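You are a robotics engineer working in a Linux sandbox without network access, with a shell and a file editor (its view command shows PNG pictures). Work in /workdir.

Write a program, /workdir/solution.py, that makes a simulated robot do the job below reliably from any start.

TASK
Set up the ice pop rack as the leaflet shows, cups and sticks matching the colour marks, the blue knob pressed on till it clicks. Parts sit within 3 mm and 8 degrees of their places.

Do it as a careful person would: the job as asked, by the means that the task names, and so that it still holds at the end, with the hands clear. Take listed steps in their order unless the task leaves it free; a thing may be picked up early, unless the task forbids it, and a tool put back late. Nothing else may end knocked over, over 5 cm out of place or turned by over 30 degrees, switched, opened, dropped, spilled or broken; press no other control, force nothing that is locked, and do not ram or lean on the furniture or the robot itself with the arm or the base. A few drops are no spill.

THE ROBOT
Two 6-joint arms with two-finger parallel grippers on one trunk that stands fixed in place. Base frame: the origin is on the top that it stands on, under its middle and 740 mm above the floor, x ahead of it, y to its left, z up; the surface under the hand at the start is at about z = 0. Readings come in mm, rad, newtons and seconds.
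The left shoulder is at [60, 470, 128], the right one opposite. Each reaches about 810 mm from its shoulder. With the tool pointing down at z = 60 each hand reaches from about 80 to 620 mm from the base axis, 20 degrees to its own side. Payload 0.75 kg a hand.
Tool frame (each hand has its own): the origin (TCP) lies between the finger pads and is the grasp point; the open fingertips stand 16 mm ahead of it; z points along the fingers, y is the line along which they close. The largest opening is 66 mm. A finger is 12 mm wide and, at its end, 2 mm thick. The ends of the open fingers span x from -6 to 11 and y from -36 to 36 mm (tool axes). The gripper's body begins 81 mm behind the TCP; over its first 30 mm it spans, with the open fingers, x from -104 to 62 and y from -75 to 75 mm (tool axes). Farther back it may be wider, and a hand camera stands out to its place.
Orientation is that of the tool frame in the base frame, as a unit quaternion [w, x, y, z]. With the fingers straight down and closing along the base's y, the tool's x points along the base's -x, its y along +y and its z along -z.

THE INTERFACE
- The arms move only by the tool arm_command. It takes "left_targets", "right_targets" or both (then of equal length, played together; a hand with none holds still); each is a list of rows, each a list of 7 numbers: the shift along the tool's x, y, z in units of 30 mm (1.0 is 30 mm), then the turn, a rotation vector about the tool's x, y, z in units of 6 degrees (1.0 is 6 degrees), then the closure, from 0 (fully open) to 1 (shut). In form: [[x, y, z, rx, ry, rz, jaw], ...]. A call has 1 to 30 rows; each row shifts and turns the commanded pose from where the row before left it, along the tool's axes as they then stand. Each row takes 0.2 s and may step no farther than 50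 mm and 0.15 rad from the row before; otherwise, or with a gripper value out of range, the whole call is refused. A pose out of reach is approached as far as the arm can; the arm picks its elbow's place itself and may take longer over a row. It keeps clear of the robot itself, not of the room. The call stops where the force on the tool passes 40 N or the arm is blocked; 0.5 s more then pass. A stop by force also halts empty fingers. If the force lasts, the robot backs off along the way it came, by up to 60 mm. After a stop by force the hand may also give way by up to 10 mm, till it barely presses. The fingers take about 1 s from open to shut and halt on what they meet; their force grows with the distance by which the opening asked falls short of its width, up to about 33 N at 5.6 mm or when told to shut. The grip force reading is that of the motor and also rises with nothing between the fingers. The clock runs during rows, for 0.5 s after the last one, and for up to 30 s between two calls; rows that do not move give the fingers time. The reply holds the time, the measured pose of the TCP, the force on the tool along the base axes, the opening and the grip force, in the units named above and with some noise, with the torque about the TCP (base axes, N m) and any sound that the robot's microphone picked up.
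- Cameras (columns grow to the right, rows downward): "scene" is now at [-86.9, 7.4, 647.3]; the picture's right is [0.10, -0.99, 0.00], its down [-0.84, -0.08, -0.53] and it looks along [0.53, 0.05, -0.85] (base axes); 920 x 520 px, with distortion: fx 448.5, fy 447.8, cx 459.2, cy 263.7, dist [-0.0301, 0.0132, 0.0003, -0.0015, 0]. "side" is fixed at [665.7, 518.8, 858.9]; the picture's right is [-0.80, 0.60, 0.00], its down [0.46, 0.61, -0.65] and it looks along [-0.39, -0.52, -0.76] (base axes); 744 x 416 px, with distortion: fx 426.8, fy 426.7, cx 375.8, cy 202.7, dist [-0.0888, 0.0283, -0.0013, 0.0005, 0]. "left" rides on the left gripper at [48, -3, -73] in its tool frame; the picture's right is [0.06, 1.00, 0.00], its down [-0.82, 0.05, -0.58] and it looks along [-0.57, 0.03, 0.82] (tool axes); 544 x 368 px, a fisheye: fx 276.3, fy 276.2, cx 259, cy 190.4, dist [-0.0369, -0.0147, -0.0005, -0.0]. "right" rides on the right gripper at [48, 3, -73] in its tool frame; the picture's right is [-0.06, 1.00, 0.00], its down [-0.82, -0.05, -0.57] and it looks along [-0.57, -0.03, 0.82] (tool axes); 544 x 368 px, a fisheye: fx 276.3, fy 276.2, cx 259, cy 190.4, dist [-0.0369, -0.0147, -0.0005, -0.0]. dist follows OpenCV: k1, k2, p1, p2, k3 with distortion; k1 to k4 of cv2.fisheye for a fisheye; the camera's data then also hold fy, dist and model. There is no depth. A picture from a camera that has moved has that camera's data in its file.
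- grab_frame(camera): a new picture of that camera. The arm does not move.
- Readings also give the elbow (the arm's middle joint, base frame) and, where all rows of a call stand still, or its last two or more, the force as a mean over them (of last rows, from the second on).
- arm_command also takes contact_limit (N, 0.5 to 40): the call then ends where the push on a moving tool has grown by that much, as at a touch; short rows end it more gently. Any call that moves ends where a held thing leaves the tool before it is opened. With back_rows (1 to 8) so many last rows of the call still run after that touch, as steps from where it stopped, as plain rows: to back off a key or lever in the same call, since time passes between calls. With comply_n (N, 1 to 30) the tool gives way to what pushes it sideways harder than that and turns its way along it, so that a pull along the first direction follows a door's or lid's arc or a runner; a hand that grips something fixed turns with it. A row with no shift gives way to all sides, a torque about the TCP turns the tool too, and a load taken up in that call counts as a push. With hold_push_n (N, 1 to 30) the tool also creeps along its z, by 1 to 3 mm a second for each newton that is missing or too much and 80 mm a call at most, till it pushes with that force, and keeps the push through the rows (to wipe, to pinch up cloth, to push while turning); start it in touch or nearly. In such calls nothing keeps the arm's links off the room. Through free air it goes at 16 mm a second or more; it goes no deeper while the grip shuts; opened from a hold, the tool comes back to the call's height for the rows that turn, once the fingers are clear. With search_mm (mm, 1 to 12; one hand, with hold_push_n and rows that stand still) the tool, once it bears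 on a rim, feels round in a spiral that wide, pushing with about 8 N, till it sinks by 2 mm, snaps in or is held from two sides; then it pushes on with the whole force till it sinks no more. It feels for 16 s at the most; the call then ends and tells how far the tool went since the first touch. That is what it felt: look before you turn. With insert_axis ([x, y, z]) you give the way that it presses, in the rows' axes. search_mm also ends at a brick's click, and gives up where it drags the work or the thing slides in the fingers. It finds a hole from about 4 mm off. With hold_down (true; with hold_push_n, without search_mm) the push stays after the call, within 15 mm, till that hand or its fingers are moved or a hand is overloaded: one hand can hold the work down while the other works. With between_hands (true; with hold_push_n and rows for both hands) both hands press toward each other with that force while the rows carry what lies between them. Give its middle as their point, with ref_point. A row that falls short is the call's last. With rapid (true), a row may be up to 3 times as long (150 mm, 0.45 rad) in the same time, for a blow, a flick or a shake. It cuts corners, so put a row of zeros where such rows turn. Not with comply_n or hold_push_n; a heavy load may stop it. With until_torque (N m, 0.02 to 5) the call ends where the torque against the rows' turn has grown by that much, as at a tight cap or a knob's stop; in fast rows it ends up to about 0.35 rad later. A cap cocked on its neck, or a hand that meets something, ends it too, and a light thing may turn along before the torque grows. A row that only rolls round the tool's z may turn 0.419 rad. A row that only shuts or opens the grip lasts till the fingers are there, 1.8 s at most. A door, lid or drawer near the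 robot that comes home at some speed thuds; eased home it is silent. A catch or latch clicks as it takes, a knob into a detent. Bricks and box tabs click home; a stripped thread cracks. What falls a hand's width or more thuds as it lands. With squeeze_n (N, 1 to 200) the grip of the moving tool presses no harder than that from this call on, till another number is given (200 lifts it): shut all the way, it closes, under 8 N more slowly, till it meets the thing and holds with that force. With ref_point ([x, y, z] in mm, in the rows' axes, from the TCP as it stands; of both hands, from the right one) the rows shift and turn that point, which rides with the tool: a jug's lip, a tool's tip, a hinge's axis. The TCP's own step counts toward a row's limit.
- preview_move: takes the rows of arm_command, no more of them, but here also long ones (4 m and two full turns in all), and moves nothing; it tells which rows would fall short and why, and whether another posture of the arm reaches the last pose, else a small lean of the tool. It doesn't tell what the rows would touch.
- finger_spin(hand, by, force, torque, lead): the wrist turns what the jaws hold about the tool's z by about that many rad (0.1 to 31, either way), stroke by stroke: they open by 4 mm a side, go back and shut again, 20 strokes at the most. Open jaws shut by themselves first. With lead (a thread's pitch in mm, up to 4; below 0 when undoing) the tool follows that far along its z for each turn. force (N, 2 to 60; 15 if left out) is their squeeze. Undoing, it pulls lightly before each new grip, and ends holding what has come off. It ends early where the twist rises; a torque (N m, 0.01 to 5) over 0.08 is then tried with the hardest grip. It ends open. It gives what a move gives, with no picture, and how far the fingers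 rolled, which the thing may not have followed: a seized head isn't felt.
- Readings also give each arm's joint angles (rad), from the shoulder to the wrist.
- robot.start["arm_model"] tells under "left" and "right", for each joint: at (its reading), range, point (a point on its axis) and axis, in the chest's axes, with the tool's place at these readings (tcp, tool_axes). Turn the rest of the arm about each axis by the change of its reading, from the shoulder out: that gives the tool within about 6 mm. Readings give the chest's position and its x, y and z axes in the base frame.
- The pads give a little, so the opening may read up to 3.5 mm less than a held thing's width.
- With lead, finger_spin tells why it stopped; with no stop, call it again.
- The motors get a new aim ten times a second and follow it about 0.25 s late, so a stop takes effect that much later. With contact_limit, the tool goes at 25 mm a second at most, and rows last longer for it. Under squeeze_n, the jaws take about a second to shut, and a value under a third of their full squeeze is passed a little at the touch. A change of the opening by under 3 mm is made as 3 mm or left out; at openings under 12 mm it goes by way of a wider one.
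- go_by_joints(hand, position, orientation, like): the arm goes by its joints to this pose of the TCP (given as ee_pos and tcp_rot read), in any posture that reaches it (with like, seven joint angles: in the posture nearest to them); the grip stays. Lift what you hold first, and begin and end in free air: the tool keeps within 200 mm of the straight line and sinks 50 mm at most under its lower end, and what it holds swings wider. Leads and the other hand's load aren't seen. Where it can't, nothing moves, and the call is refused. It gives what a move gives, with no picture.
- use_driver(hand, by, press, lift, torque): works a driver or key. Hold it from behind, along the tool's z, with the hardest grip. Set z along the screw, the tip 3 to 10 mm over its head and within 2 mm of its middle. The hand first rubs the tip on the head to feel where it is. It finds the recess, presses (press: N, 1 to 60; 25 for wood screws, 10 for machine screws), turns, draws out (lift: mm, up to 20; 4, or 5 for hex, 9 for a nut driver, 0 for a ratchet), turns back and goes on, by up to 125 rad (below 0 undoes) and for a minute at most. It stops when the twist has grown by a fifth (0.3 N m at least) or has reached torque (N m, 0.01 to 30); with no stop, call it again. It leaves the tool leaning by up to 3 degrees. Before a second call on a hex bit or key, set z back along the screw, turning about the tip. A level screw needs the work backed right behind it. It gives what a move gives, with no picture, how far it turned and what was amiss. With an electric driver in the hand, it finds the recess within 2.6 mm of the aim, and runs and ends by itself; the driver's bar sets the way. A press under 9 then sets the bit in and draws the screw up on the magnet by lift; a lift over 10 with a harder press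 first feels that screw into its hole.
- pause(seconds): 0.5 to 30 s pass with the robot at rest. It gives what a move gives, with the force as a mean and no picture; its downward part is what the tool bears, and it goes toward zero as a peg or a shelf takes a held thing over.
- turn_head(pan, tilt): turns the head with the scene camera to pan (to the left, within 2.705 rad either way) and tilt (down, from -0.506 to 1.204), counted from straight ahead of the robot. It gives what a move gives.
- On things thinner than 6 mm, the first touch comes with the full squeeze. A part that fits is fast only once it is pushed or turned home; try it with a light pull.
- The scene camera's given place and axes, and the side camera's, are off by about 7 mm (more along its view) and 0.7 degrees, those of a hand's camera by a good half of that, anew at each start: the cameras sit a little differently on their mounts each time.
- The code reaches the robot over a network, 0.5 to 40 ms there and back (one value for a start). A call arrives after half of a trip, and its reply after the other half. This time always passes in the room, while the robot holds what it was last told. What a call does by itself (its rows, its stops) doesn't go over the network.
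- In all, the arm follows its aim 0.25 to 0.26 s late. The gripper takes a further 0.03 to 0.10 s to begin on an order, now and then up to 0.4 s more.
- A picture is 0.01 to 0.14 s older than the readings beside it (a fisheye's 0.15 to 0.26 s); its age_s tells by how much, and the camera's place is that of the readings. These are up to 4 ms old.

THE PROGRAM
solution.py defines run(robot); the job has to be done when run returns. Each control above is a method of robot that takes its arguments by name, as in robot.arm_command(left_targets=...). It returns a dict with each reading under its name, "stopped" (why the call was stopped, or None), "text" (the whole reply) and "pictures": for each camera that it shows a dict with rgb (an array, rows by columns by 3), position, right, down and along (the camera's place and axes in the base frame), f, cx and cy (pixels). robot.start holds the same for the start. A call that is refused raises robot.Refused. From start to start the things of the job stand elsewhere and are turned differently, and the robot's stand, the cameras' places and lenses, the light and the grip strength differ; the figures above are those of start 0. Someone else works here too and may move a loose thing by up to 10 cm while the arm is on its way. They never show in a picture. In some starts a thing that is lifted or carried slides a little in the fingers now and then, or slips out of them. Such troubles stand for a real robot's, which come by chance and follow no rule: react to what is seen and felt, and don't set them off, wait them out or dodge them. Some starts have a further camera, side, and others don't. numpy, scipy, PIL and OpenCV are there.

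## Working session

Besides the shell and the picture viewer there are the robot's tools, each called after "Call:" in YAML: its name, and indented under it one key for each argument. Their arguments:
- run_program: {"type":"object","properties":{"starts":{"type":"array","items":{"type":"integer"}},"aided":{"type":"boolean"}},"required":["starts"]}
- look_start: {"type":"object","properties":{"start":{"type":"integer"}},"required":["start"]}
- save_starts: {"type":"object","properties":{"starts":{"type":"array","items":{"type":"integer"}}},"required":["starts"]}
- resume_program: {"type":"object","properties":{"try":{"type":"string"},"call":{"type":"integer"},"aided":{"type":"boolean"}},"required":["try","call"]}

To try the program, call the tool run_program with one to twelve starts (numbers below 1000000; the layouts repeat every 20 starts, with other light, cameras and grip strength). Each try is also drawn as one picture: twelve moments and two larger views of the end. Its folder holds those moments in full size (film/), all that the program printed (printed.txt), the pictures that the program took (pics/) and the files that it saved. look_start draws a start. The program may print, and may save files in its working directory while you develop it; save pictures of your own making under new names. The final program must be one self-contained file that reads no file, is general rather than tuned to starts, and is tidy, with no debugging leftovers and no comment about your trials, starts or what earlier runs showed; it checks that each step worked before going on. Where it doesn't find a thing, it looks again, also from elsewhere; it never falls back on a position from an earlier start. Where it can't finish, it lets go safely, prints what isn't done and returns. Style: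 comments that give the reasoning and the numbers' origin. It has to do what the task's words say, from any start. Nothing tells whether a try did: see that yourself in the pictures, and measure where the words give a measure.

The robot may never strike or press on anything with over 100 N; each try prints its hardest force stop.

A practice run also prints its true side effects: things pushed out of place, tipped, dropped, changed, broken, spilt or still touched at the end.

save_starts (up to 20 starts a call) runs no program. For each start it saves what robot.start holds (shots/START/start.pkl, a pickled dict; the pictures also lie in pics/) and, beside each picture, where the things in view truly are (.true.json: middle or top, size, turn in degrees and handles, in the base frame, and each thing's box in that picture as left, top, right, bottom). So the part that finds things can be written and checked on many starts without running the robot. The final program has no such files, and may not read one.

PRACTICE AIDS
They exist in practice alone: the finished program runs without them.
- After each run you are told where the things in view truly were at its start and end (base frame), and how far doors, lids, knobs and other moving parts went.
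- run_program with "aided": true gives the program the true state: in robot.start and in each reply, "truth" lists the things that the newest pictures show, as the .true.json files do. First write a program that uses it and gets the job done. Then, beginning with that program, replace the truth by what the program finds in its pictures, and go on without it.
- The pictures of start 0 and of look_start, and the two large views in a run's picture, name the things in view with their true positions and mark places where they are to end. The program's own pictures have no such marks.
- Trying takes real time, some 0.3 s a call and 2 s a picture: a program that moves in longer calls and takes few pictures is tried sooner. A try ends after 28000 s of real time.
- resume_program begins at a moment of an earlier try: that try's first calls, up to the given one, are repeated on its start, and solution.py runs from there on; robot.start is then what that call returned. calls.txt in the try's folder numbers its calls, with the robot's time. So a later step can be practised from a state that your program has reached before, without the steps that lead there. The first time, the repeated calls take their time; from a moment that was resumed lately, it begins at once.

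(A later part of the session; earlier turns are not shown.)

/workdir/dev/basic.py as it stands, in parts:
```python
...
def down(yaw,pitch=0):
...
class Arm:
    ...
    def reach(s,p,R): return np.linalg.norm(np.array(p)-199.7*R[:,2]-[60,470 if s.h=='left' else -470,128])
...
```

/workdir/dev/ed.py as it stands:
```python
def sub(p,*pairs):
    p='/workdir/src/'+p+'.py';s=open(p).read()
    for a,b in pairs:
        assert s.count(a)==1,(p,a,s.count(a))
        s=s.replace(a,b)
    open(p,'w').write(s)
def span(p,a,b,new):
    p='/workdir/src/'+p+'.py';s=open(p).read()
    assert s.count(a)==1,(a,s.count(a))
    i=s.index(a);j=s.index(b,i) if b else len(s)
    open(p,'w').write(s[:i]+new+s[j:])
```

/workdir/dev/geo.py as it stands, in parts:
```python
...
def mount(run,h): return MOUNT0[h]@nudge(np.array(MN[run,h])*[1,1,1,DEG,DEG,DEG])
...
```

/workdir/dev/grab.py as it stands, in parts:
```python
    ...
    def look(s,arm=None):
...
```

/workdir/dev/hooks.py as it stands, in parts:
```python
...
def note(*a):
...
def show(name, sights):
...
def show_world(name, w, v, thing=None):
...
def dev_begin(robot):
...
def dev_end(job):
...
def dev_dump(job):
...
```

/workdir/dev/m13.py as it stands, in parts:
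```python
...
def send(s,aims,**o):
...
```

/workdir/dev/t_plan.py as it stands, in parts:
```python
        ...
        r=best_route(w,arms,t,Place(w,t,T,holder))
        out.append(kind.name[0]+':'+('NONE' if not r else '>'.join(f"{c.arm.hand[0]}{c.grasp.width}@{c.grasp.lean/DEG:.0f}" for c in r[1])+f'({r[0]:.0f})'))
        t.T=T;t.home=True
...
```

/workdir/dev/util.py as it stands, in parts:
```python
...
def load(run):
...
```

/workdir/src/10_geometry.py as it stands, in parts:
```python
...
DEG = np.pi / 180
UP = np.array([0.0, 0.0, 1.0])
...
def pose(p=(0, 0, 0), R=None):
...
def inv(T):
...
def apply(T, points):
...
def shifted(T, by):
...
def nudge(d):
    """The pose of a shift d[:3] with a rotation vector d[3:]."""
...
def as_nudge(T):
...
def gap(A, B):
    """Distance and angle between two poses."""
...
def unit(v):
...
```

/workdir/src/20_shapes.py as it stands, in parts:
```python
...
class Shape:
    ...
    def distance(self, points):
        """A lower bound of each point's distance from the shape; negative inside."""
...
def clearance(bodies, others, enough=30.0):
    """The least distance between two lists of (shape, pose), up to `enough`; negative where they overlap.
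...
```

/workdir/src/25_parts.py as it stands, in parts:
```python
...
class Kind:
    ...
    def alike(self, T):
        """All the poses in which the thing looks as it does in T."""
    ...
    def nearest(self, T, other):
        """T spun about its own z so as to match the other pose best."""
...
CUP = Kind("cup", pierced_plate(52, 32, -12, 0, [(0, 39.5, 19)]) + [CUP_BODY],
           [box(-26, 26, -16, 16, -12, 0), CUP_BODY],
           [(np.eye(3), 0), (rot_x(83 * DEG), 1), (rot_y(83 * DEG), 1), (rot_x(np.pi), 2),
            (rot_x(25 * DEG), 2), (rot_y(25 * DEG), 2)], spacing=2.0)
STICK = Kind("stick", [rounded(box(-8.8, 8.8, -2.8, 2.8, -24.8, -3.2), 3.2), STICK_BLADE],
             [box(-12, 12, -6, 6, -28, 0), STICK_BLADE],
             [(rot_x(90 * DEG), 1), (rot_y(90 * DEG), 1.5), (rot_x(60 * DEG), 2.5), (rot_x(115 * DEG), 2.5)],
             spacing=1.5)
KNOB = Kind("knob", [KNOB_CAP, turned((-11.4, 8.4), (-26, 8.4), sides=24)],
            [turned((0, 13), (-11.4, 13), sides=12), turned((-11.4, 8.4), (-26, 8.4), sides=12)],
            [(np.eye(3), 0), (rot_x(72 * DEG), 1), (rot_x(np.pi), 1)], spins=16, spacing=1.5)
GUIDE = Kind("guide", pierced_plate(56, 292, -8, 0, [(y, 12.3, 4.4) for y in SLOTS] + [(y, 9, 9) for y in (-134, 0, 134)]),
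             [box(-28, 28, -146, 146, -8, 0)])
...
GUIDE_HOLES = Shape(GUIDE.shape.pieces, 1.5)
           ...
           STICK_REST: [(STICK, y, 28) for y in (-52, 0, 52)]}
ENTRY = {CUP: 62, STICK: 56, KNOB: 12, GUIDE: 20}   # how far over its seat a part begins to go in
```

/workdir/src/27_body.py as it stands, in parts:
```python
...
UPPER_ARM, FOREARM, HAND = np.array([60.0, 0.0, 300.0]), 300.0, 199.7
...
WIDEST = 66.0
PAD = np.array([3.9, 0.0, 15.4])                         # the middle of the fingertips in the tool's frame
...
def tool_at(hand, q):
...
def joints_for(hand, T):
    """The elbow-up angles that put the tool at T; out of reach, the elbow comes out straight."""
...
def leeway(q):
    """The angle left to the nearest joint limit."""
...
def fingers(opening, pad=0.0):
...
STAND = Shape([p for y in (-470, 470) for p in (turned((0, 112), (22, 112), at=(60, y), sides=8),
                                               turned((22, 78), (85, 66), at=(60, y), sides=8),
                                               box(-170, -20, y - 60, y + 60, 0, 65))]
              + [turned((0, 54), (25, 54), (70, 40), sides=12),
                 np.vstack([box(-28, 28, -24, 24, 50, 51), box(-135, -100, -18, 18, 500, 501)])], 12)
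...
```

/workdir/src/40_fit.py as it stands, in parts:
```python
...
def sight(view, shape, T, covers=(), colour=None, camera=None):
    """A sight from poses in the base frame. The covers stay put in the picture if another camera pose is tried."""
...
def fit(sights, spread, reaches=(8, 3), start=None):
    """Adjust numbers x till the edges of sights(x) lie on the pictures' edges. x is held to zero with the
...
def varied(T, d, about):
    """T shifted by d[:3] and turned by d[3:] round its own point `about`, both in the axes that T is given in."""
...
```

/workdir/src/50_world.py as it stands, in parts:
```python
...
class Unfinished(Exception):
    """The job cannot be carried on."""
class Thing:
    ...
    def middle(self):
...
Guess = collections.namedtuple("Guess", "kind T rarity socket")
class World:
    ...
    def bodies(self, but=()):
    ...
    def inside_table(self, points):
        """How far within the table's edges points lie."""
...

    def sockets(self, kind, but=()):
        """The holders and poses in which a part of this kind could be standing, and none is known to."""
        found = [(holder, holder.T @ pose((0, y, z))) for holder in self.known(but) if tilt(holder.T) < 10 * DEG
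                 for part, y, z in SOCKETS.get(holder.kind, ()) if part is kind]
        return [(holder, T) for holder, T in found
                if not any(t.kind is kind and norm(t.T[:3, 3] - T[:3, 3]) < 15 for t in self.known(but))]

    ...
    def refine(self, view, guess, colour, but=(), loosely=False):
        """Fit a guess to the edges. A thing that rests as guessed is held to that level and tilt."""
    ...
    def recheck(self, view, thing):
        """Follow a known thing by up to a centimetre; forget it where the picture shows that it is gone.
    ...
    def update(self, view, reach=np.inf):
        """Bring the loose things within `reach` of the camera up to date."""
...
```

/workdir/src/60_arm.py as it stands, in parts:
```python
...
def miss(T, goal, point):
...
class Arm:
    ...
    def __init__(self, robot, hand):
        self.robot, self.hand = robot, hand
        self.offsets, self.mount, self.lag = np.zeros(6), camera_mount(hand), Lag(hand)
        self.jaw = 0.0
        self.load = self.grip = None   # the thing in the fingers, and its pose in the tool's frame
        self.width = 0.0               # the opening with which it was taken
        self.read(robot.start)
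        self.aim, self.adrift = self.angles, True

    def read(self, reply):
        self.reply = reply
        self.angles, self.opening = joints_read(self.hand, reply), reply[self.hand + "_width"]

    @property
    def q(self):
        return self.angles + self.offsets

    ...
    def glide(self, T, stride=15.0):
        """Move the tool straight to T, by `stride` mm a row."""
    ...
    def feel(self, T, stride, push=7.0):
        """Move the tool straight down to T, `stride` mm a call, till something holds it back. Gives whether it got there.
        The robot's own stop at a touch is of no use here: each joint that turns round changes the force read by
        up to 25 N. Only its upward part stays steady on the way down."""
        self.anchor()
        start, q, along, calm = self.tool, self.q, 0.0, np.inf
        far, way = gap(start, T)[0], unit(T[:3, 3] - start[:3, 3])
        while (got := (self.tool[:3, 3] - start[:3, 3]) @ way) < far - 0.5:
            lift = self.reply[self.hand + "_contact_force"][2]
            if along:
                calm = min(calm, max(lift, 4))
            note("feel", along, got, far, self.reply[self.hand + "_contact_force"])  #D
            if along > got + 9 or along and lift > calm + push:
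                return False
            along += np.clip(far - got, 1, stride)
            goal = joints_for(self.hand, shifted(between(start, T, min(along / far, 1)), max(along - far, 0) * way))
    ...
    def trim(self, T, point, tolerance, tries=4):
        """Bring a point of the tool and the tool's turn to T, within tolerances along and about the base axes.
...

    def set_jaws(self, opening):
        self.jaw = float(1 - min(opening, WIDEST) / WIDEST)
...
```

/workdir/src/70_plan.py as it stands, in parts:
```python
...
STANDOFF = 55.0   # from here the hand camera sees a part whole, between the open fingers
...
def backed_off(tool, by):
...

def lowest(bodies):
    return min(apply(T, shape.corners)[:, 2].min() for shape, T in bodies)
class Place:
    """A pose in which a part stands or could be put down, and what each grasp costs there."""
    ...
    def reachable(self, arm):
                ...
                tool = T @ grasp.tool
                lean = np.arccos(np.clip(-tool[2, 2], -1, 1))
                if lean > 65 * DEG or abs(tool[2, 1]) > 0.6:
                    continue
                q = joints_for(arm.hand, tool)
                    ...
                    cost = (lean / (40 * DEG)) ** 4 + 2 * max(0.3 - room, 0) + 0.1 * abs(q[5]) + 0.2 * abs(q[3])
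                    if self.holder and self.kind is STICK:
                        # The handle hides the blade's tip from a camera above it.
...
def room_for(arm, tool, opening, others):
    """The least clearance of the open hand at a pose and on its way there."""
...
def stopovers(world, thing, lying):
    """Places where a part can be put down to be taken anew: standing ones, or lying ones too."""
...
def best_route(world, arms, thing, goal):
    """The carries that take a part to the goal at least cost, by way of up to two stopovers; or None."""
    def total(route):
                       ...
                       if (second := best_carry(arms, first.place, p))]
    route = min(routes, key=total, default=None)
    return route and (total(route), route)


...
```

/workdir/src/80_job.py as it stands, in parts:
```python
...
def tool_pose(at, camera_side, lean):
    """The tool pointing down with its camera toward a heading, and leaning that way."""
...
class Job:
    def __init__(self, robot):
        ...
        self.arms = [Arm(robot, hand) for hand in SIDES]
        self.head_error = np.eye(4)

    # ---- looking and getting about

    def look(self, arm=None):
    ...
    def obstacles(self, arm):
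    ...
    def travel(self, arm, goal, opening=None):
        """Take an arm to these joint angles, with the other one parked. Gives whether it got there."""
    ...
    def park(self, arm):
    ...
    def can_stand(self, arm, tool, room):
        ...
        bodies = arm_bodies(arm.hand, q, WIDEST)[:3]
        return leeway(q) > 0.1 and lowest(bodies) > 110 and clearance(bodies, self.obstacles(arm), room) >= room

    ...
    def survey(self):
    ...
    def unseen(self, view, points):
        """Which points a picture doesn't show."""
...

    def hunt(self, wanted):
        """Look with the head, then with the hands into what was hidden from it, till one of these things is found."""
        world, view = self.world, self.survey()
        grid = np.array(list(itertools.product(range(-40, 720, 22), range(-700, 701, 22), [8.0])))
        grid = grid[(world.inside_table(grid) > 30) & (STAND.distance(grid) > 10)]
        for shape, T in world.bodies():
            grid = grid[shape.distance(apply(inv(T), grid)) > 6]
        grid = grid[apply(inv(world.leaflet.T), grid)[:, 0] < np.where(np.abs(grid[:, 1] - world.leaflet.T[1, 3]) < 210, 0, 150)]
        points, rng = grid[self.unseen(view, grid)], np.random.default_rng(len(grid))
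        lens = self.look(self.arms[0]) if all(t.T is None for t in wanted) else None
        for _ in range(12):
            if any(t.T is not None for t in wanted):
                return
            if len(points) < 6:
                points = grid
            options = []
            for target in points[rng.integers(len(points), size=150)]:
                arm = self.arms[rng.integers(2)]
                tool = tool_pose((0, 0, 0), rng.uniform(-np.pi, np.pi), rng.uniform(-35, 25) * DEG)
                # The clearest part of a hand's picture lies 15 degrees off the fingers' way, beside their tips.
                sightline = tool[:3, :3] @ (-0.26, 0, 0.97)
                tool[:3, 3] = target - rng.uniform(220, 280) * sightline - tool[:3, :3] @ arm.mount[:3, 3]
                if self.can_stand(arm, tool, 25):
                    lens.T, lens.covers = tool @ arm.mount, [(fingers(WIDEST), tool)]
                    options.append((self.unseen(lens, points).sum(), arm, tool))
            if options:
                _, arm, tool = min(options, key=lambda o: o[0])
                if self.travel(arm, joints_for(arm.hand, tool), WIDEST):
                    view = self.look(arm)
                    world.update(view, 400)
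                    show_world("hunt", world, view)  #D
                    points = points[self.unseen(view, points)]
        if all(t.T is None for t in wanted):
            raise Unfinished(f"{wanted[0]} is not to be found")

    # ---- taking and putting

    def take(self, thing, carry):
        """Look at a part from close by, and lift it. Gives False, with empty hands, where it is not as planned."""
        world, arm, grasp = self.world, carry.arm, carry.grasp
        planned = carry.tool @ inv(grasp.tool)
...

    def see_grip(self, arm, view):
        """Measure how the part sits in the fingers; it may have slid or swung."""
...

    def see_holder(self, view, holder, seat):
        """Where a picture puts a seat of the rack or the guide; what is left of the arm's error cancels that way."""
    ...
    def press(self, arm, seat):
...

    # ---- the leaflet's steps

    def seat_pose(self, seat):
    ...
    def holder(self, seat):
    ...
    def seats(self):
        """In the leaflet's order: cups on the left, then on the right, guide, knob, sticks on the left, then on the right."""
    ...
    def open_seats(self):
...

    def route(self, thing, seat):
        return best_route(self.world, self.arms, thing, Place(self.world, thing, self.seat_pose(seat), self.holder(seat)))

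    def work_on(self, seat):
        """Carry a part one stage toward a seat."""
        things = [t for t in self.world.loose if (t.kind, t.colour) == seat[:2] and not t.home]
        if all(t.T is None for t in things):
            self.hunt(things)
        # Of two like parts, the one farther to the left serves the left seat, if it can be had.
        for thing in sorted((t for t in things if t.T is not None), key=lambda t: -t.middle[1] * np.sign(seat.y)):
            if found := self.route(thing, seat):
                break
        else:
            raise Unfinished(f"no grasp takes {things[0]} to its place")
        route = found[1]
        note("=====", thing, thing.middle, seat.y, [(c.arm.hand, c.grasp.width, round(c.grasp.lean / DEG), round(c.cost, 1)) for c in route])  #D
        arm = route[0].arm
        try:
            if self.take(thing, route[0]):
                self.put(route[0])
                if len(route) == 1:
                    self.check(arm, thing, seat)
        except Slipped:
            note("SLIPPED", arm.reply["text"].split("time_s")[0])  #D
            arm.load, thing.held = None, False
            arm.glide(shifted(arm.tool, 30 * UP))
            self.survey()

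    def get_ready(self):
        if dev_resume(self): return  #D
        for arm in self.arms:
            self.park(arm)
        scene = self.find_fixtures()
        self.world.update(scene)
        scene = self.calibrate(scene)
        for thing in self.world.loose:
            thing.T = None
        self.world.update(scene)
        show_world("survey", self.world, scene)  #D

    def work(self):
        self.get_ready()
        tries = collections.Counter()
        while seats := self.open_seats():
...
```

View /tmp/a.png

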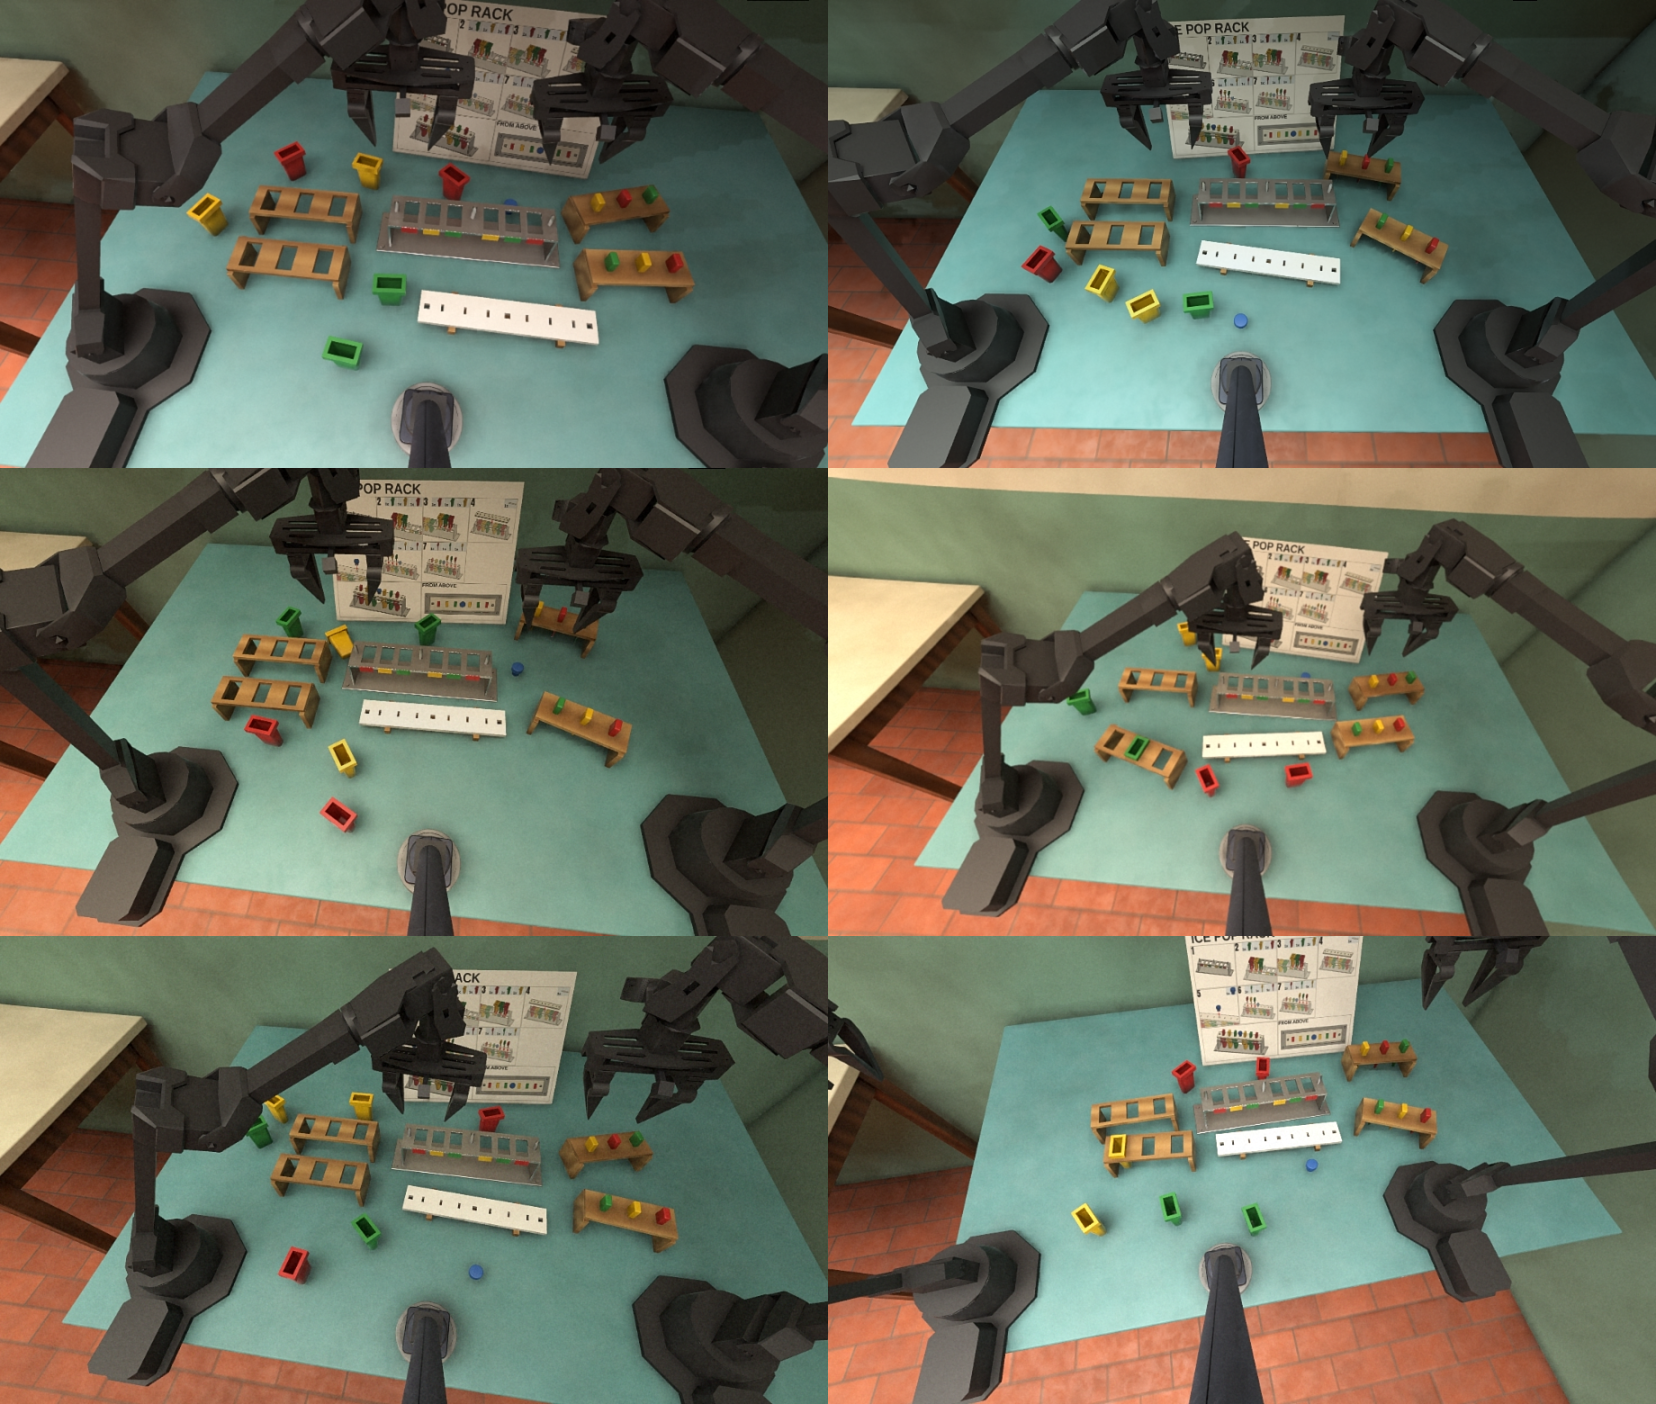

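```bash
cd /workdir/dev; python - <<'EOF'
from lib import *
L=load(10);print({k:v for k,v in L[66][2].items() if k!='pictures'})
EOF
```

```text
{'stopped': None, 'text': "time_s: 472.7\nleft_ee_pos: [243.8, 475.9, 222.6]\nleft_tcp_rot: [-0.008, 0.007, 1.0, 0.023]\nleft_contact_force: [0.8, -0.3, 0.1]\nleft_torque: [-0.02, 0.02, 0.02]\nleft_width: 65.8\nleft_finger_force: 0.0\nleft_joint angles: [0.017, -0.574, 0.0, 2.112, -0.045, 1.62, 0.0]\nleft_elbow: [-52.8, 471.8, 412.0]\nright_ee_pos: [381.6, -41.2, 118.5]\nright_tcp_rot: [-0.018, -0.37, 0.929, 0.0]\nright_contact_force: [10.5, 13.0, 22.0]\nright_torque: [-0.57, 0.39, 0.01]\nright_width: 24.2\nright_finger_force: 32.9\nright_joint angles: [0.922, 0.717, 0.0, 0.841, 0.017, 1.614, 0.164]\nright_elbow: [207.0, -277.0, 314.8]\nright joints allow a turn about the tool's z of: [2.793, -3.142]\nchest position: [-0.1, 0.1, 127.9]\nchest axes: [[1.0, 0.0, 0.0002], [0.0, 1.0, 0.0], [-0.0002, 0.0, 1.0]]\nhead pan, tilt: [0.007, 1.025]\nheard: snap", 'time_s': 472.7, 'left_ee_pos': [243.8, 475.9, 222.6], 'left_tcp_rot': [-0.008, 0.007, 1.0, 0.023], 'left_contact_force': [0.8, -0.3, 0.1], 'left_torque': [-0.02, 0.02, 0.02], 'left_width': 65.8, 'left_finger_force': 0.0, 'left_joint angles': [0.017, -0.574, 0.0, 2.112, -0.045, 1.62, 0.0], 'left_elbow': [-52.8, 471.8, 412.0], 'right_ee_pos': [381.6, -41.2, 118.5], 'right_tcp_rot': [-0.018, -0.37, 0.929, 0.0], 'right_contact_force': [10.5, 13.0, 22.0], 'right_torque': [-0.57, 0.39, 0.01], 'right_width': 24.2, 'right_finger_force': 32.9, 'right_joint angles': [0.922, 0.717, 0.0, 0.841, 0.017, 1.614, 0.164], 'right_elbow': [207.0, -277.0, 314.8], "right joints allow a turn about the tool's z of": [2.793, -3.142], 'chest position': [-0.1, 0.1, 127.9], 'chest axes': [[1.0, 0.0, 0.0002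], [0.0, 1.0, 0.0], [-0.0002, 0.0, 1.0]], 'head pan, tilt': [0.007, 1.025], 'heard': 'snap', 'truth': [{'name': 'red ice pop cup', 'centre': [380.0, 58.0, 49.0], 'size': [32.0, 52.0, 74.0], 'yaw': 90.0, 'tilt': 0, 'foot_top_z': [12.0, 86.0]}, {'name': 'red ice pop stick', 'centre': [247.0, -370.0, 48.0], 'size': [12.0, 24.0, 84.0], 'yaw': -123.0, 'tilt': 0, 'foot_top_z': [6.0, 90.0]}, {'name': 'yellow ice pop cup', 'centre': [381.0, -83.0, 49.0], 'size': [32.0, 52.0, 74.0], 'yaw': -90.0, 'tilt': 0, 'foot_top_z': [12.0, 86.0]}, {'name': 'yellow ice pop stick', 'centre': [478.0, -230.0, 48.0], 'size': [12.0, 24.0, 84.0], 'yaw': -102.0, 'tilt': 0, 'foot_top_z': [6.0, 90.0]}, {'name': 'green ice pop cup', 'centre': [380.0, -18.0, 49.0], 'size': [32.0, 52.0, 74.0], 'yaw': -89.0, 'tilt': 0, 'foot_top_z': [12.0, 86.0]}, {'name': 'green ice pop stick', 'centre': [303.0, -283.0, 48.0], 'size': [12.0, 24.0, 84.0], 'yaw': -123.0, 'tilt': 0, 'foot_top_z': [6.0, 90.0]}, {'name': 'yellow ice pop cup', 'centre': [380.0, 19.0, 49.0], 'size': [32.0, 52.0, 74.0], 'yaw': 90.0, 'tilt': 0, 'foot_top_z': [12.0, 86.0]}, {'name': 'yellow ice pop stick', 'centre': [275.0, -326.0, 48.0], 'size': [12.0, 24.0, 84.0], 'yaw': -123.0, 'tilt': 0, 'foot_top_z': [6.0, 90.0]}, {'name': 'green ice pop cup', 'centre': [380.0, -121.0, 49.0], 'size': [32.0, 52.0, 74.0], 'yaw': 90.0, 'tilt': 0, 'foot_top_z': [12.0, 86.0]}, {'name': 'green ice pop stick', 'centre': [457.0, -331.0, 48.0], 'size': [12.0, 24.0, 84.0], 'yaw': -102.0, 'tilt': 0, 'foot_top_z': [6.0, 90.0]}, {'name': 'red ice pop cup', 'centre': [380.0, -158.0, 49.0], 'size': [32.0, 52.0, 74.0], 'yaw': -90.0, 'tilt': 0, 'foot_top_z': [12.0, 86.0]}, {'name': 'red ice pop stick', 'centre': [468.0, -280.0, 48.0], 'size': [12.0, 24.0, 84.0], 'yaw': -102.0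, 'tilt': 0, 'foot_top_z': [6.0, 90.0]}, {'name': 'stick guide', 'centre': [380.0, -50.0, 90.0], 'size': [292.0, 56.0, 8.0], 'yaw': -90.0, 'tilt': 0, 'foot_top_z': [86.0, 94.0]}, {'name': 'lock knob', 'centre': [380.0, -50.0, 108.0], 'size': [26.0, 26.0, 26.0], 'yaw': -39.0, 'tilt': 1, 'foot_top_z': [94.0, 121.0]}, {'name': 'wooden rest', 'centre': [237.0, -54.0, 7.0], 'size': [190.0, 72.0, 14.0], 'yaw': -98.0, 'tilt': 0, 'foot_top_z': [0.0, 14.0]}, {'name': 'stick rest', 'centre': [468.0, -280.0, 31.0], 'size': [168.0, 76.0, 62.0], 'yaw': -102.0, 'tilt': 0, 'foot_top_z': [0.0, 62.0]}]}
```

```bash
cd /workdir/dev; cat > e1.py <<'EOF'
from ed import *
sub('60_arm',
('''        self.width = 0.0               # the opening with which it was taken
''','''        self.width = 0.0               # the opening with which it was taken
        self.drift = np.zeros(3)       # how far off its place this hand's camera has lately seen the rack
        self.clicked = False
'''),
('''reply[self.hand + "_width"]

''','''reply[self.hand + "_width"]
        self.lift = reply[self.hand + "_contact_force"][2]
        self.clicked |= any(word in str(reply.get("heard")) for word in ("snap", "click"))

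'''),
('''            lift = self.reply[self.hand + "_contact_force"][2]
            if along:
                calm = min(calm, max(lift, 4))
''','''            if along:
                calm = min(calm, max(self.lift, 4))
'''),
('along and lift > calm + push','along and self.lift > calm + push'),
('''    def set_jaws(self, opening):''','''    def press(self):
        """Push straight down till something clicks, or nearly till the robot's stop at 40 N, and ease off again.
        The arm gives like a spring of 0.5 to 1.5 N a mm, so the aim has to go far beyond the touch."""
        aim = self.aim
        for by in range(6, 100, 6):
            if self.clicked or self.lift > 36:
                break
            if not self.send([joints_for(self.hand, shifted(tool_at(self.hand, aim), -by * UP))]):
                return
            note("press", by, self.tool[:3, 3], self.reply[self.hand + "_contact_force"])  #D
        self.send([aim])

    def set_jaws(self, opening):'''))

sub('70_plan',
('''def lowest(bodies):''','''def awkwardness(hand, tool, rise):
    """What it costs to work at a pose, coming along the fingers or from `rise` above; infinite out of reach.
    Near a straight elbow half a mm takes 20 mrad at the joints, and the arm gets jerky."""
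    lean = np.arccos(np.clip(-tool[2, 2], -1, 1))
    if lean > 65 * DEG or abs(tool[2, 1]) > 0.6:
        return np.inf
    q = joints_for(hand, tool)
    room, elbow = leeway(q), q[2]
    for other in (backed_off(tool, STANDOFF), shifted(tool, rise * UP)):
        there = joints_for(hand, other)
        room, elbow = min(room, leeway(there)), min(elbow, there[2])
        if room < 0.06 or np.abs(there - q).max() > 1.2:
            return np.inf
    return ((lean / (40 * DEG)) ** 4 + 2 * max(0.3 - room, 0) + 12 * max(0.9 - elbow, 0) ** 2
            + 0.1 * abs(q[5]) + 0.2 * abs(q[3]))


def lowest(bodies):'''))
span('70_plan','''                lean = np.arccos(np.clip(-tool[2, 2], -1, 1))
                if lean > 65 * DEG or abs(tool[2, 1]) > 0.6:
                    continue''','''                    if self.holder and self.kind is STICK:''','''                cost = awkwardness(arm.hand, tool, self.rise)
                if cost < np.inf and self.world.is_indoors(tool):
''')
sub('50_world',('''    def sockets(self, kind, but=()):''','''    def is_indoors(self, tool):
        """Whether a hand is well over the table from fingertips to wrist; walls stand at two of its edges."""
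        return (self.inside_table(apply(tool, [(0, 0, -80), (0, 0, -HAND)])) > (110, 45)).all()

    def sockets(self, kind, but=()):'''))
sub('25_parts',('''ENTRY = {CUP: 62, STICK: 56, KNOB: 12, GUIDE: 20}   # how far over its seat a part begins to go in
''','''# How a part goes in: from what height over its seat; how well it is lined up first, along and about the base axes;
# and the play at its foot across and along the rack, which is the step between tries where it won't go in.
Entry = collections.namedtuple("Entry", "height tolerance play")
ENTRIES = {CUP: Entry(62, (1.2, 1.2, 3, 0.02, 0.02, 0.02), (4.4, 4.5)),
           GUIDE: Entry(20, (0.7, 0.7, 2, 0.012, 0.03, 0.005), (2.3, 2.3)),
           KNOB: Entry(12, (0.7, 0.7, 2, 0.03, 0.03, 0.2), (2.1, 2.1)),
           STICK: Entry(56, (1, 0.3, 1.5, 0.03, 0.03, 0.03), (3.8, 1.4))}
'''))

sub('80_job',
('''        self.head_error = np.eye(4)

''','''        self.head_error = np.eye(4)
        self.handled, self.trail = None, None   # the part last gone for, and where it last was

'''),
('''        return leeway(q) > 0.1 and lowest(bodies) > 110 and clearance(bodies, self.obstacles(arm), room) >= room''',
'''        return (leeway(q) > 0.1 and lowest(bodies) > 110 and self.world.is_indoors(tool)
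                and clearance(bodies, self.obstacles(arm), room) >= room)'''))
span('80_job','    def hunt(self, wanted):','    def see_grip(self, arm, view):','''    def hunt(self, wanted):
        """Look for missing things with the head, then with the hands: where one was lost, and where the head can't see."""
        world, view = self.world, self.survey()
        if all(t.T is not None for t in wanted):
            return
        grid = np.array(list(itertools.product(range(-40, 720, 22), range(-700, 701, 22), [8.0])))
        grid = grid[(world.inside_table(grid) > 30) & (STAND.distance(grid) > 10)]
        for shape, T in world.bodies():
            grid = grid[shape.distance(apply(inv(T), grid)) > 6]
        behind, aside = apply(inv(world.leaflet.T), grid)[:, :2].T
        grid = grid[behind < np.where(np.abs(aside) < 210, 0, 150)]
        worth = 0.05 + self.unseen(view, grid)
        if self.handled in wanted:
            worth *= 1 + 8 * np.exp(-(norm(grid[:, :2] - self.trail[:2], axis=1) / 150) ** 2)
        lens, rng = self.look(self.arms[0]), np.random.default_rng(len(grid))
        for _ in range(14):
            options = []
            for target in rng.choice(grid, 150, p=worth / worth.sum()):
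                arm = self.arms[rng.integers(2)]
                tool = tool_pose((0, 0, 0), rng.uniform(-np.pi, np.pi), rng.uniform(-35, 25) * DEG)
                # The clearest part of a hand's picture lies 15 degrees off the fingers' way, beside their tips.
                sightline = tool[:3, :3] @ (-0.26, 0, 0.97)
                tool[:3, 3] = target - rng.uniform(220, 280) * sightline - tool[:3, :3] @ arm.mount[:3, 3]
                if self.can_stand(arm, tool, 25):
                    lens.T, lens.covers = tool @ arm.mount, [(fingers(WIDEST), tool)]
                    options.append((worth @ self.unseen(lens, grid), arm, tool))
            _, arm, tool = min(options, key=lambda o: o[0], default=(0, None, None))
            if arm and self.travel(arm, joints_for(arm.hand, tool), WIDEST):
                view = self.look(arm)
                world.update(view, 400)
                show_world("hunt", world, view)  #D
                if all(t.T is not None for t in wanted):
                    return
                worth[~self.unseen(view, grid)] *= 0.15

    # ---- taking and putting

    def take(self, thing, carry):
        """Look at a part from close by, and lift it. Gives False, with empty hands, where it is not as planned."""
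        world, arm, grasp = self.world, carry.arm, carry.grasp
        planned = carry.tool @ inv(grasp.tool)
        view = self.look(arm)
        thing.T = None
        world.update(view, 260)
        show_world("hover", world, view, thing)  #D
        for back, slack in ((22, 20), (0, 6)):
            if thing.T is None:
                break
            T = thing.kind.nearest(thing.T, planned)
            tool, (far, turn) = T @ grasp.tool, gap(T, planned)
            note("seen off by", as_nudge(inv(planned) @ T) * [1, 1, 1, 57, 57, 57])  #D
            if far > slack or turn > 20 * DEG or room_for(arm, tool, grasp.opening, world.bodies([thing])) < -1:
                break
            planned = T
            if back:
                arm.glide(backed_off(tool, back))
                view = self.look(arm)
                world.recheck(view, thing)
                show_world("near", world, view, thing)  #D
                continue
            arm.trim(backed_off(tool, 20), PAD, (1.5, 1.5, 4, 0.03, 0.03, 0.03))
            arm.feel(tool, 7)
            note("at grasp", miss(arm.tool, tool, PAD) * [1, 1, 1, 57, 57, 57])  #D
            if norm(miss(arm.tool, tool, PAD)[:3]) < 5 and arm.trim(tool, PAD, (2.5, 2.5, 1.5, 0.05, 0.05, 0.05)):
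                arm.set_jaws(0)
                note("width", arm.opening, miss(arm.tool, tool, PAD) * [1, 1, 1, 57, 57, 57])  #D
                # The pads give, so the opening reads about 1.2 mm less than the width.
                if abs(arm.opening + 1.2 - grasp.width) < 3:
                    # Shutting centres the part between the fingers and squares it to them.
                    d = as_nudge(inv(arm.tool) @ tool) * (1, 0, 1, 0, 1, 0)
                    rise = Place(world, thing, T).rise
                    arm.load, arm.grip, arm.width = thing, nudge(d) @ inv(grasp.tool), arm.opening
                    thing.T, thing.held, thing.home = None, True, None
                    arm.glide(shifted(arm.tool, (rise + 4) * UP), 10)
                    return True
                arm.set_jaws(grasp.opening)
        if gap(arm.tool, backed_off(carry.tool, STANDOFF))[0] > 15:
            arm.glide(backed_off(arm.tool, 40))
        return False

''')
span('80_job','    def see_holder(self, view, holder, seat):','    # ---- the leaflet\'s steps','''    def see_holder(self, arm, view, holder, seat):
        """Where a hand's picture puts a seat of the rack or the guide, or None. What is left of the arm's error
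        cancels that way, since the held part is measured in the same picture."""
        shape = GUIDE_HOLES if holder.kind is GUIDE else holder.kind.shape
        covers, about = self.world.covers(view, [holder]), apply(inv(holder.T), seat[:3, 3])
        T = shifted(holder.T, arm.drift)
        found = fit(lambda d: [sight(view, shape, varied(T, d, about), covers)], [2.5, 2.5, 1.5, 0.012, 0.012, 0.012], (8, 4, 3))
        note("holder", (found.x + np.r_[arm.drift, 0, 0, 0]) * [1, 1, 1, 57, 57, 57], found.shares[0], np.diag(found.spread)[:3] ** 0.5)  #D
        self.last = sight(view, shape, varied(T, found.x, about), covers)  #D
        if found.shares[0] < 0.35 or np.diag(found.spread)[:2].max() > 1:
            return None
        seen = varied(shifted(seat, arm.drift), found.x, (0, 0, 0))
        arm.drift = arm.drift + 0.3 * found.x[:3]
        return seen

    def insert(self, arm, place, nominal):
        """Line the held part up over its seat by sight, and feel it down. Gives whether it went in."""
        kind = arm.load.kind
        entry, foot = ENTRIES[kind], -2 * kind.hull.half[2] * UP
        hover, seat = entry.height + 5, shifted(nominal, arm.drift)

        def look_again():
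            nonlocal seat
            view = self.look(arm)
            self.see_grip(arm, view)
            seen = self.see_holder(arm, view, place.holder, nominal)
            show("aim", [self.last, sight(view, arm.load.kind.shape, arm.tool @ arm.grip, view.covers[-2:-1], arm.load.colour)])  #D
            seat = seat if seen is None else seen

        def tool_for(height):
            return seat @ pose((*aside, height)) @ inv(arm.grip)

        def astray():
            note("error", miss(arm.tool, tool_for(hover), apply(arm.grip, foot)) * [1, 1, 1, 57, 57, 57])  #D
            return np.abs(miss(arm.tool, tool_for(hover), apply(arm.grip, foot)) / entry.tolerance).max()

        # The guide hides the whole rack under it, so the rack is looked at past its side.
        over = arm.tool
        if kind is GUIDE:
            arm.glide(shifted(over, -50 * nominal[:3, 0]))
        look_again()
        if kind is GUIDE:
            arm.glide(over)
        for step in ((0, 0), (0, 1), (0, -1), (1, 0), (-1, 0), (0, 2), (0, -2)):
            aside = np.multiply(step, entry.play)
            if room_for(arm, tool_for(0), arm.width + 6, place.others) < -1 or not arm.glide(tool_for(hover), 10):
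                return False
            for _ in range(3):
                arm.trim(tool_for(hover), apply(arm.grip, foot), entry.tolerance)
                look_again()
                if astray() < 1.5:
                    break
            # Short strides where it enters and where it lands. The knob stops short: it has to be pressed.
            end, height = 6 if kind is KNOB else 0, hover
            for goal, stride in ((max(entry.height - 8, end + 2), 4), (end + 8, 12), (end, 4)):
                through = height < goal + 1 or arm.feel(tool_for(goal), stride)
                height = (apply(inv(seat) @ arm.tool @ arm.grip, foot) - foot)[2]
                note("down", apply(inv(seat) @ arm.tool @ arm.grip, foot) - foot, arm.reply[arm.hand + "_contact_force"])  #D
                if not through:
                    break
            if height < end + 4:
                return True
            arm.glide(shifted(arm.tool, (hover - height) * UP), 10)
        return False

    def set_down(self, arm, T):
        """Put the held part on the table, after a look at the spot. Gives whether it got there."""
        world, view = self.world, self.look(arm)
        self.see_grip(arm, view)
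        world.update(view, 260)
        if (clearance([(arm.load.kind.hull, T)], world.bodies([world.battens]), 5) < 5
                or room_for(arm, T @ inv(arm.grip), arm.width + 6, world.bodies()) < 0
                or not arm.glide(shifted(T, 8 * UP) @ inv(arm.grip))):
            return False
        arm.trim(shifted(T, 8 * UP) @ inv(arm.grip), PAD, (5, 5, 3, 0.025, 0.025, 0.1))
        arm.feel(shifted(T, -4 * UP) @ inv(arm.grip), 3, 4)
        note("set down", (arm.tool @ arm.grip)[2, 3] - T[2, 3])  #D
        return True

    def let_go(self, arm):
        thing, arm.load = arm.load, None
        thing.T, thing.held = arm.tool @ arm.grip, False
        self.trail = thing.middle
        arm.set_jaws(arm.width + 15)
        arm.glide(backed_off(arm.tool, STANDOFF - 10), 8)

    def put(self, arm, place, T):
        """Take the held part to a place and let go of it there. Gives False, still holding it, where that fails."""
        thing, over = arm.load, shifted(T, (place.rise + 8) * UP)
        if not self.travel(arm, joints_for(arm.hand, over @ inv(arm.grip))):
            return False
        arm.clicked = False
        if not (self.insert(arm, place, T) if place.holder else self.set_down(arm, T)):
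            return False
        locks = place.holder and thing.kind is KNOB
        if locks:
            arm.press()
        self.let_go(arm)
        if locks and not arm.clicked:
            # The knob may have slid in the grip; the shut fingertips can't slide past its top.
            start = arm.tool
            tips = pose(T[:3, 3] + 8 * UP - start[:3, :3] @ PAD, start[:3, :3])
            arm.set_jaws(0)
            arm.glide(shifted(tips, 10 * UP))
            arm.trim(shifted(tips, 10 * UP), PAD, (1.5, 1.5, 3, 0.05, 0.05, 0.05))
            arm.feel(shifted(tips, -4 * UP), 4)
            arm.press()
            arm.glide(start)
        return True

    def put_aside(self, arm, origin):
        """Put the held part where its grip allows, so that it can be taken anew."""
        options = [(place.penalty + awkwardness(arm.hand, T @ inv(arm.grip), place.rise), place, T)
                   for place in stopovers(self.world, arm.load, True) + origin for T in place.kind.alike(place.T)]
        roomy = ((place, T) for cost, place, T in sorted(options, key=lambda o: o[0])
                 if cost < np.inf and room_for(arm, T @ inv(arm.grip), arm.width + 15, place.others) > 1)
        if not any(self.put(arm, place, T) for place, T in itertools.islice(roomy, 3)):
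            raise Unfinished(f"there is no place to put {arm.load} down")

    def check(self, arm, thing, seat):
        """See whether a part sits in its seat. The seats centre the parts, so one that is off is far off."""
        world, view = self.world, self.look(arm)
        nominal = self.seat_pose(seat)
        thing.T = nominal
        seen = self.see_holder(arm, view, world.guide if seat.kind is GUIDE else self.holder(seat), nominal)
        if seat.kind is GUIDE:
            T, there = seen, nominal
        else:
            there = shifted(nominal, arm.drift) if seen is None else seen
            T, share = world.refine(view, Guess(thing.kind, there, 0, True), thing.colour, [thing])
            show("check", [self.last, sight(view, thing.kind.shape, T, world.covers(view, [thing]), thing.colour)])  #D
            note("share", share)  #D
            T = T if share > 0.4 else None
        if T is not None and (seat.kind is not KNOB or arm.clicked):
            # One picture tells a thing's distance far less well than its direction.
            off, sightline = T[:3, 3] - there[:3, 3], unit(there[:3, 3] - view.T[:3, 3])
            note("check", thing, off, norm(np.cross(off, sightline)), off @ sightline, gap(there, thing.kind.nearest(T, there))[1] / DEG)  #D
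            if norm(np.cross(off, sightline)) < 3 and abs(off @ sightline) < 7 and gap(there, thing.kind.nearest(T, there))[1] < 8 * DEG:
                thing.home = seat
                return True
        note("CHECK FAILED")  #D
        world.update(view, 260)
        return False

''')
span('80_job','    def work_on(self, seat):','    def get_ready(self):','''    def work_on(self, seat):
        """Carry a part one stage toward a seat."""
        world = self.world
        things = [t for t in world.loose if (t.kind, t.colour) == seat[:2] and not t.home]
        if missing := [t for t in things if t.T is None]:
            self.hunt(missing)
        # Of two like parts, one that is on its way goes first, else the one farther to the seat's side.
        known = sorted((t for t in things if t.T is not None), key=lambda t: (t is not self.handled, -t.middle[1] * seat.y))
        for thing in known:
            if route := best_route(world, self.arms, thing, Place(world, thing, self.seat_pose(seat), self.holder(seat))):
                break
        else:
            raise Unfinished(f"no grasp takes {things[0]} to its place" if known else f"{things[0]} is not to be found")
        note("=====", thing, thing.middle, seat.y, [(c.arm.hand, c.grasp.width, round(c.grasp.lean / DEG), round(float(c.cost), 1)) for c in route])  #D
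        self.handled, self.trail = thing, thing.middle
        carry, arm = route[0], route[0].arm
        if not self.travel(arm, joints_for(arm.hand, backed_off(carry.tool, STANDOFF)), carry.grasp.opening):
            self.survey()
            return
        if gap(thing.T, self.seat_pose(seat))[0] < 12 and self.check(arm, thing, seat):
            return
        origin = [Place(world, thing, carry.tool @ inv(carry.grasp.tool))] * (thing.kind is GUIDE)
        with self.minding_slips(arm):
            if not self.take(thing, carry):
                return
            if not self.put(arm, carry.place, carry.end):
                self.put_aside(arm, origin)
            elif len(route) == 1:
                self.check(arm, thing, seat)

    @contextlib.contextmanager
    def minding_slips(self, arm):
        try:
            yield
        except Slipped:
            note("SLIPPED", arm.reply["text"].split("time_s")[0], arm.tool[:3, 3])  #D
            arm.load.held, arm.load = False, None
            self.trail = arm.tool[:3, 3]
            arm.glide(shifted(arm.tool, 30 * UP))
            self.survey()

''')
sub('80_job',('''    def route(self, thing, seat):
        return best_route(self.world, self.arms, thing, Place(self.world, thing, self.seat_pose(seat), self.holder(seat)))

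''',''))
sub('70_plan',('''    route = min(routes, key=total, default=None)
    return route and (total(route), route)
''','''    return min(routes, key=total, default=None)
'''))
span('80_job','    def work(self):',None,'''    def review(self):
        """With the hands out of the way, see with the head that the knob and the sticks are still there."""
        view = self.survey()
        for thing in self.world.loose:
            if thing.kind in (KNOB, STICK):
                self.world.recheck(view, thing)
                note("review", thing, thing.T is not None and thing.T[:3, 3] - self.seat_pose(thing.home)[:3, 3])  #D
                if thing.T is None or gap(thing.T, self.seat_pose(thing.home))[0] > 10:
                    thing.home = None

    def work(self):
        self.get_ready()
        tries = collections.Counter()
        while seats := self.open_seats():
            dev_dump(self)  #D
            tries[seats[0]] += 1
            if tries[seats[0]] > 12:
                raise Unfinished(f"the {seats[0].kind.name} won't stay in its place")
            self.work_on(seats[0])
            if not self.open_seats():
                self.review()

    def withdraw(self):
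        """Put down whatever is held, at the worst on what lies under it, and get the hands clear."""
        for arm in sorted(self.arms, key=lambda a: a.load is None):
            with contextlib.suppress(Unfinished, self.robot.Refused), self.minding_slips(arm):
                if arm.load:
                    self.put_aside(arm, [])
            with contextlib.suppress(Unfinished, self.robot.Refused), self.minding_slips(arm):
                if arm.load:
                    arm.feel(shifted(arm.tool, -lowest(arm.bodies()) * UP), 6, 4)
                    self.let_go(arm)
                self.park(arm)


def run(robot):
    robot = dev_begin(robot)  #D
    job = Job(robot)
    try:
        job.work()
        print("The rack is set up.")
    except (Unfinished, robot.Refused) as trouble:
        job.withdraw()
        left = [str(t) for t in job.world.pops + [job.world.guide, job.world.knob] if not t.home]
        print(f"Not finished: {trouble}. Not in place: {', '.join(left)}.")
    finally:  #D
        dev_end(job)  #D
''')
EOF
python e1.py; sed -i "s/for c in r\[1\])+f'({r\[0\]:.0f})'/for c in r)+f'({sum(c.cost for c in r):.0f})'/" t_plan.py; grep -n "ENTRY\b" ../src/*; cd ..; python dev/build.py; cd dev; time python t_plan.py 0 1 3 4 5 7 13 14 16 19
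```

```text
1995 lines
0 4s c:l52@0(1) c:l52@0(1) c:l52@-10(2) c:l52@30(2) c:r52@20(2) c:l52@20>r52@10(2) g:r56@0(1) k:r26@-10(0) s:r24@20(1) s:r24@10(0) s:r24@10(0) s:r24@10(0) s:r24@10(0) s:r24@10(0)
1 4s c:l52@10(1) c:l52@-10(2) c:l52@-20(2) c:l52@-30(3) c:r52@-10(2) c:l52@20>r52@0(1) g:r56@0(2) k:r26@10(0) s:r24@30(1) s:r24@20(1) s:r24@10(0) s:r24@10(0) s:r24@10(0) s:r24@10(0)
3 12s c:l52@0(1) c:l39@-90>l52@-40>l52@0(6) c:l52@0(1) c:l52@10(1) c:r52@30(3) c:l52@-30(3) g:l56@10(1) k:r26@20(1) s:r24@20>l24@10(2) s:r24@10>l24@20(2) s:r24@30(2) s:r24@20(1) s:r24@10(1) s:r24@10(0)
4 4s c:l52@-10(1) c:l52@0(1) c:l52@0(1) c:l52@20(2) c:r52@0(1) c:l52@30(4) g:l56@10(2) k:r26@10(0) s:r24@30(2) s:r24@20(1) s:r24@20(1) s:r24@10(0) s:r24@10(0) s:r24@10(0)
5 4s c:l52@10(1) c:l52@20(2) c:l52@-20(2) c:l52@-30(3) c:l52@0>r52@0(1) c:r52@0(1) g:r56@10(0) k:r26@10(0) s:r24@30(1) s:r24@20(1) s:r24@10(0) s:r24@10(0) s:r24@10(0) s:r24@10(0)
7 2s c:l52@10(1) c:l52@20(2) c:l52@-20(2) c:r52@30(2) c:r52@-20(2) c:r52@0(1) g:r56@0(1) k:r26@0(0) s:r24@10(0) s:r24@10(0) s:r24@10(0) s:r24@10(0) s:r24@10(1) s:r24@10(1)
13 5s c:r52@30(2) c:l52@-30(3) c:r52@10(1) c:l52@0>r52@0(1) c:r52@0(1) c:r52@0(1) g:r56@0(2) k:r26@0(0) s:r24@10(0) s:r24@10(0) s:r24@10(0) s:r24@10(0) s:r24@10(0) s:r24@10(0)
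14 2s c:l52@0(1) c:l52@0(1) c:l52@0(1) c:l52@0(1) c:l52@-10(2) c:l52@20(2) g:l56@0(1) k:l26@0(0) s:r24@10>l24@10(1) s:r24@30(3) s:r24@30(1) s:r24@10(0) s:r24@10(0) s:r24@10(0)
16 2s c:l52@0(1) c:l52@0(1) c:l52@0(1) c:l52@10(2) c:r52@10(2) c:r52@30(2) g:l56@0(2) k:l26@20(0) s:r24@10>l24@20(1) s:r24@20>l24@20(1) s:r24@30(2) s:r24@20(1) s:r24@10(1) s:r24@10(0)
19 8s c:l52@0(1) c:l52@0(1) c:l52@10(1) c:r52@10(1) c:l32@10>r52@0(2) c:l52@0>r52@0(1) g:r56@10(2) k:l26@20(2) s:r24@20>l24@10(1) s:r24@30(1) s:r24@20(1) s:r24@10(0) s:r24@10(0) s:r24@10(0)
real	2m4.984s
user	2m2.008s
sys	0m2.401s
```

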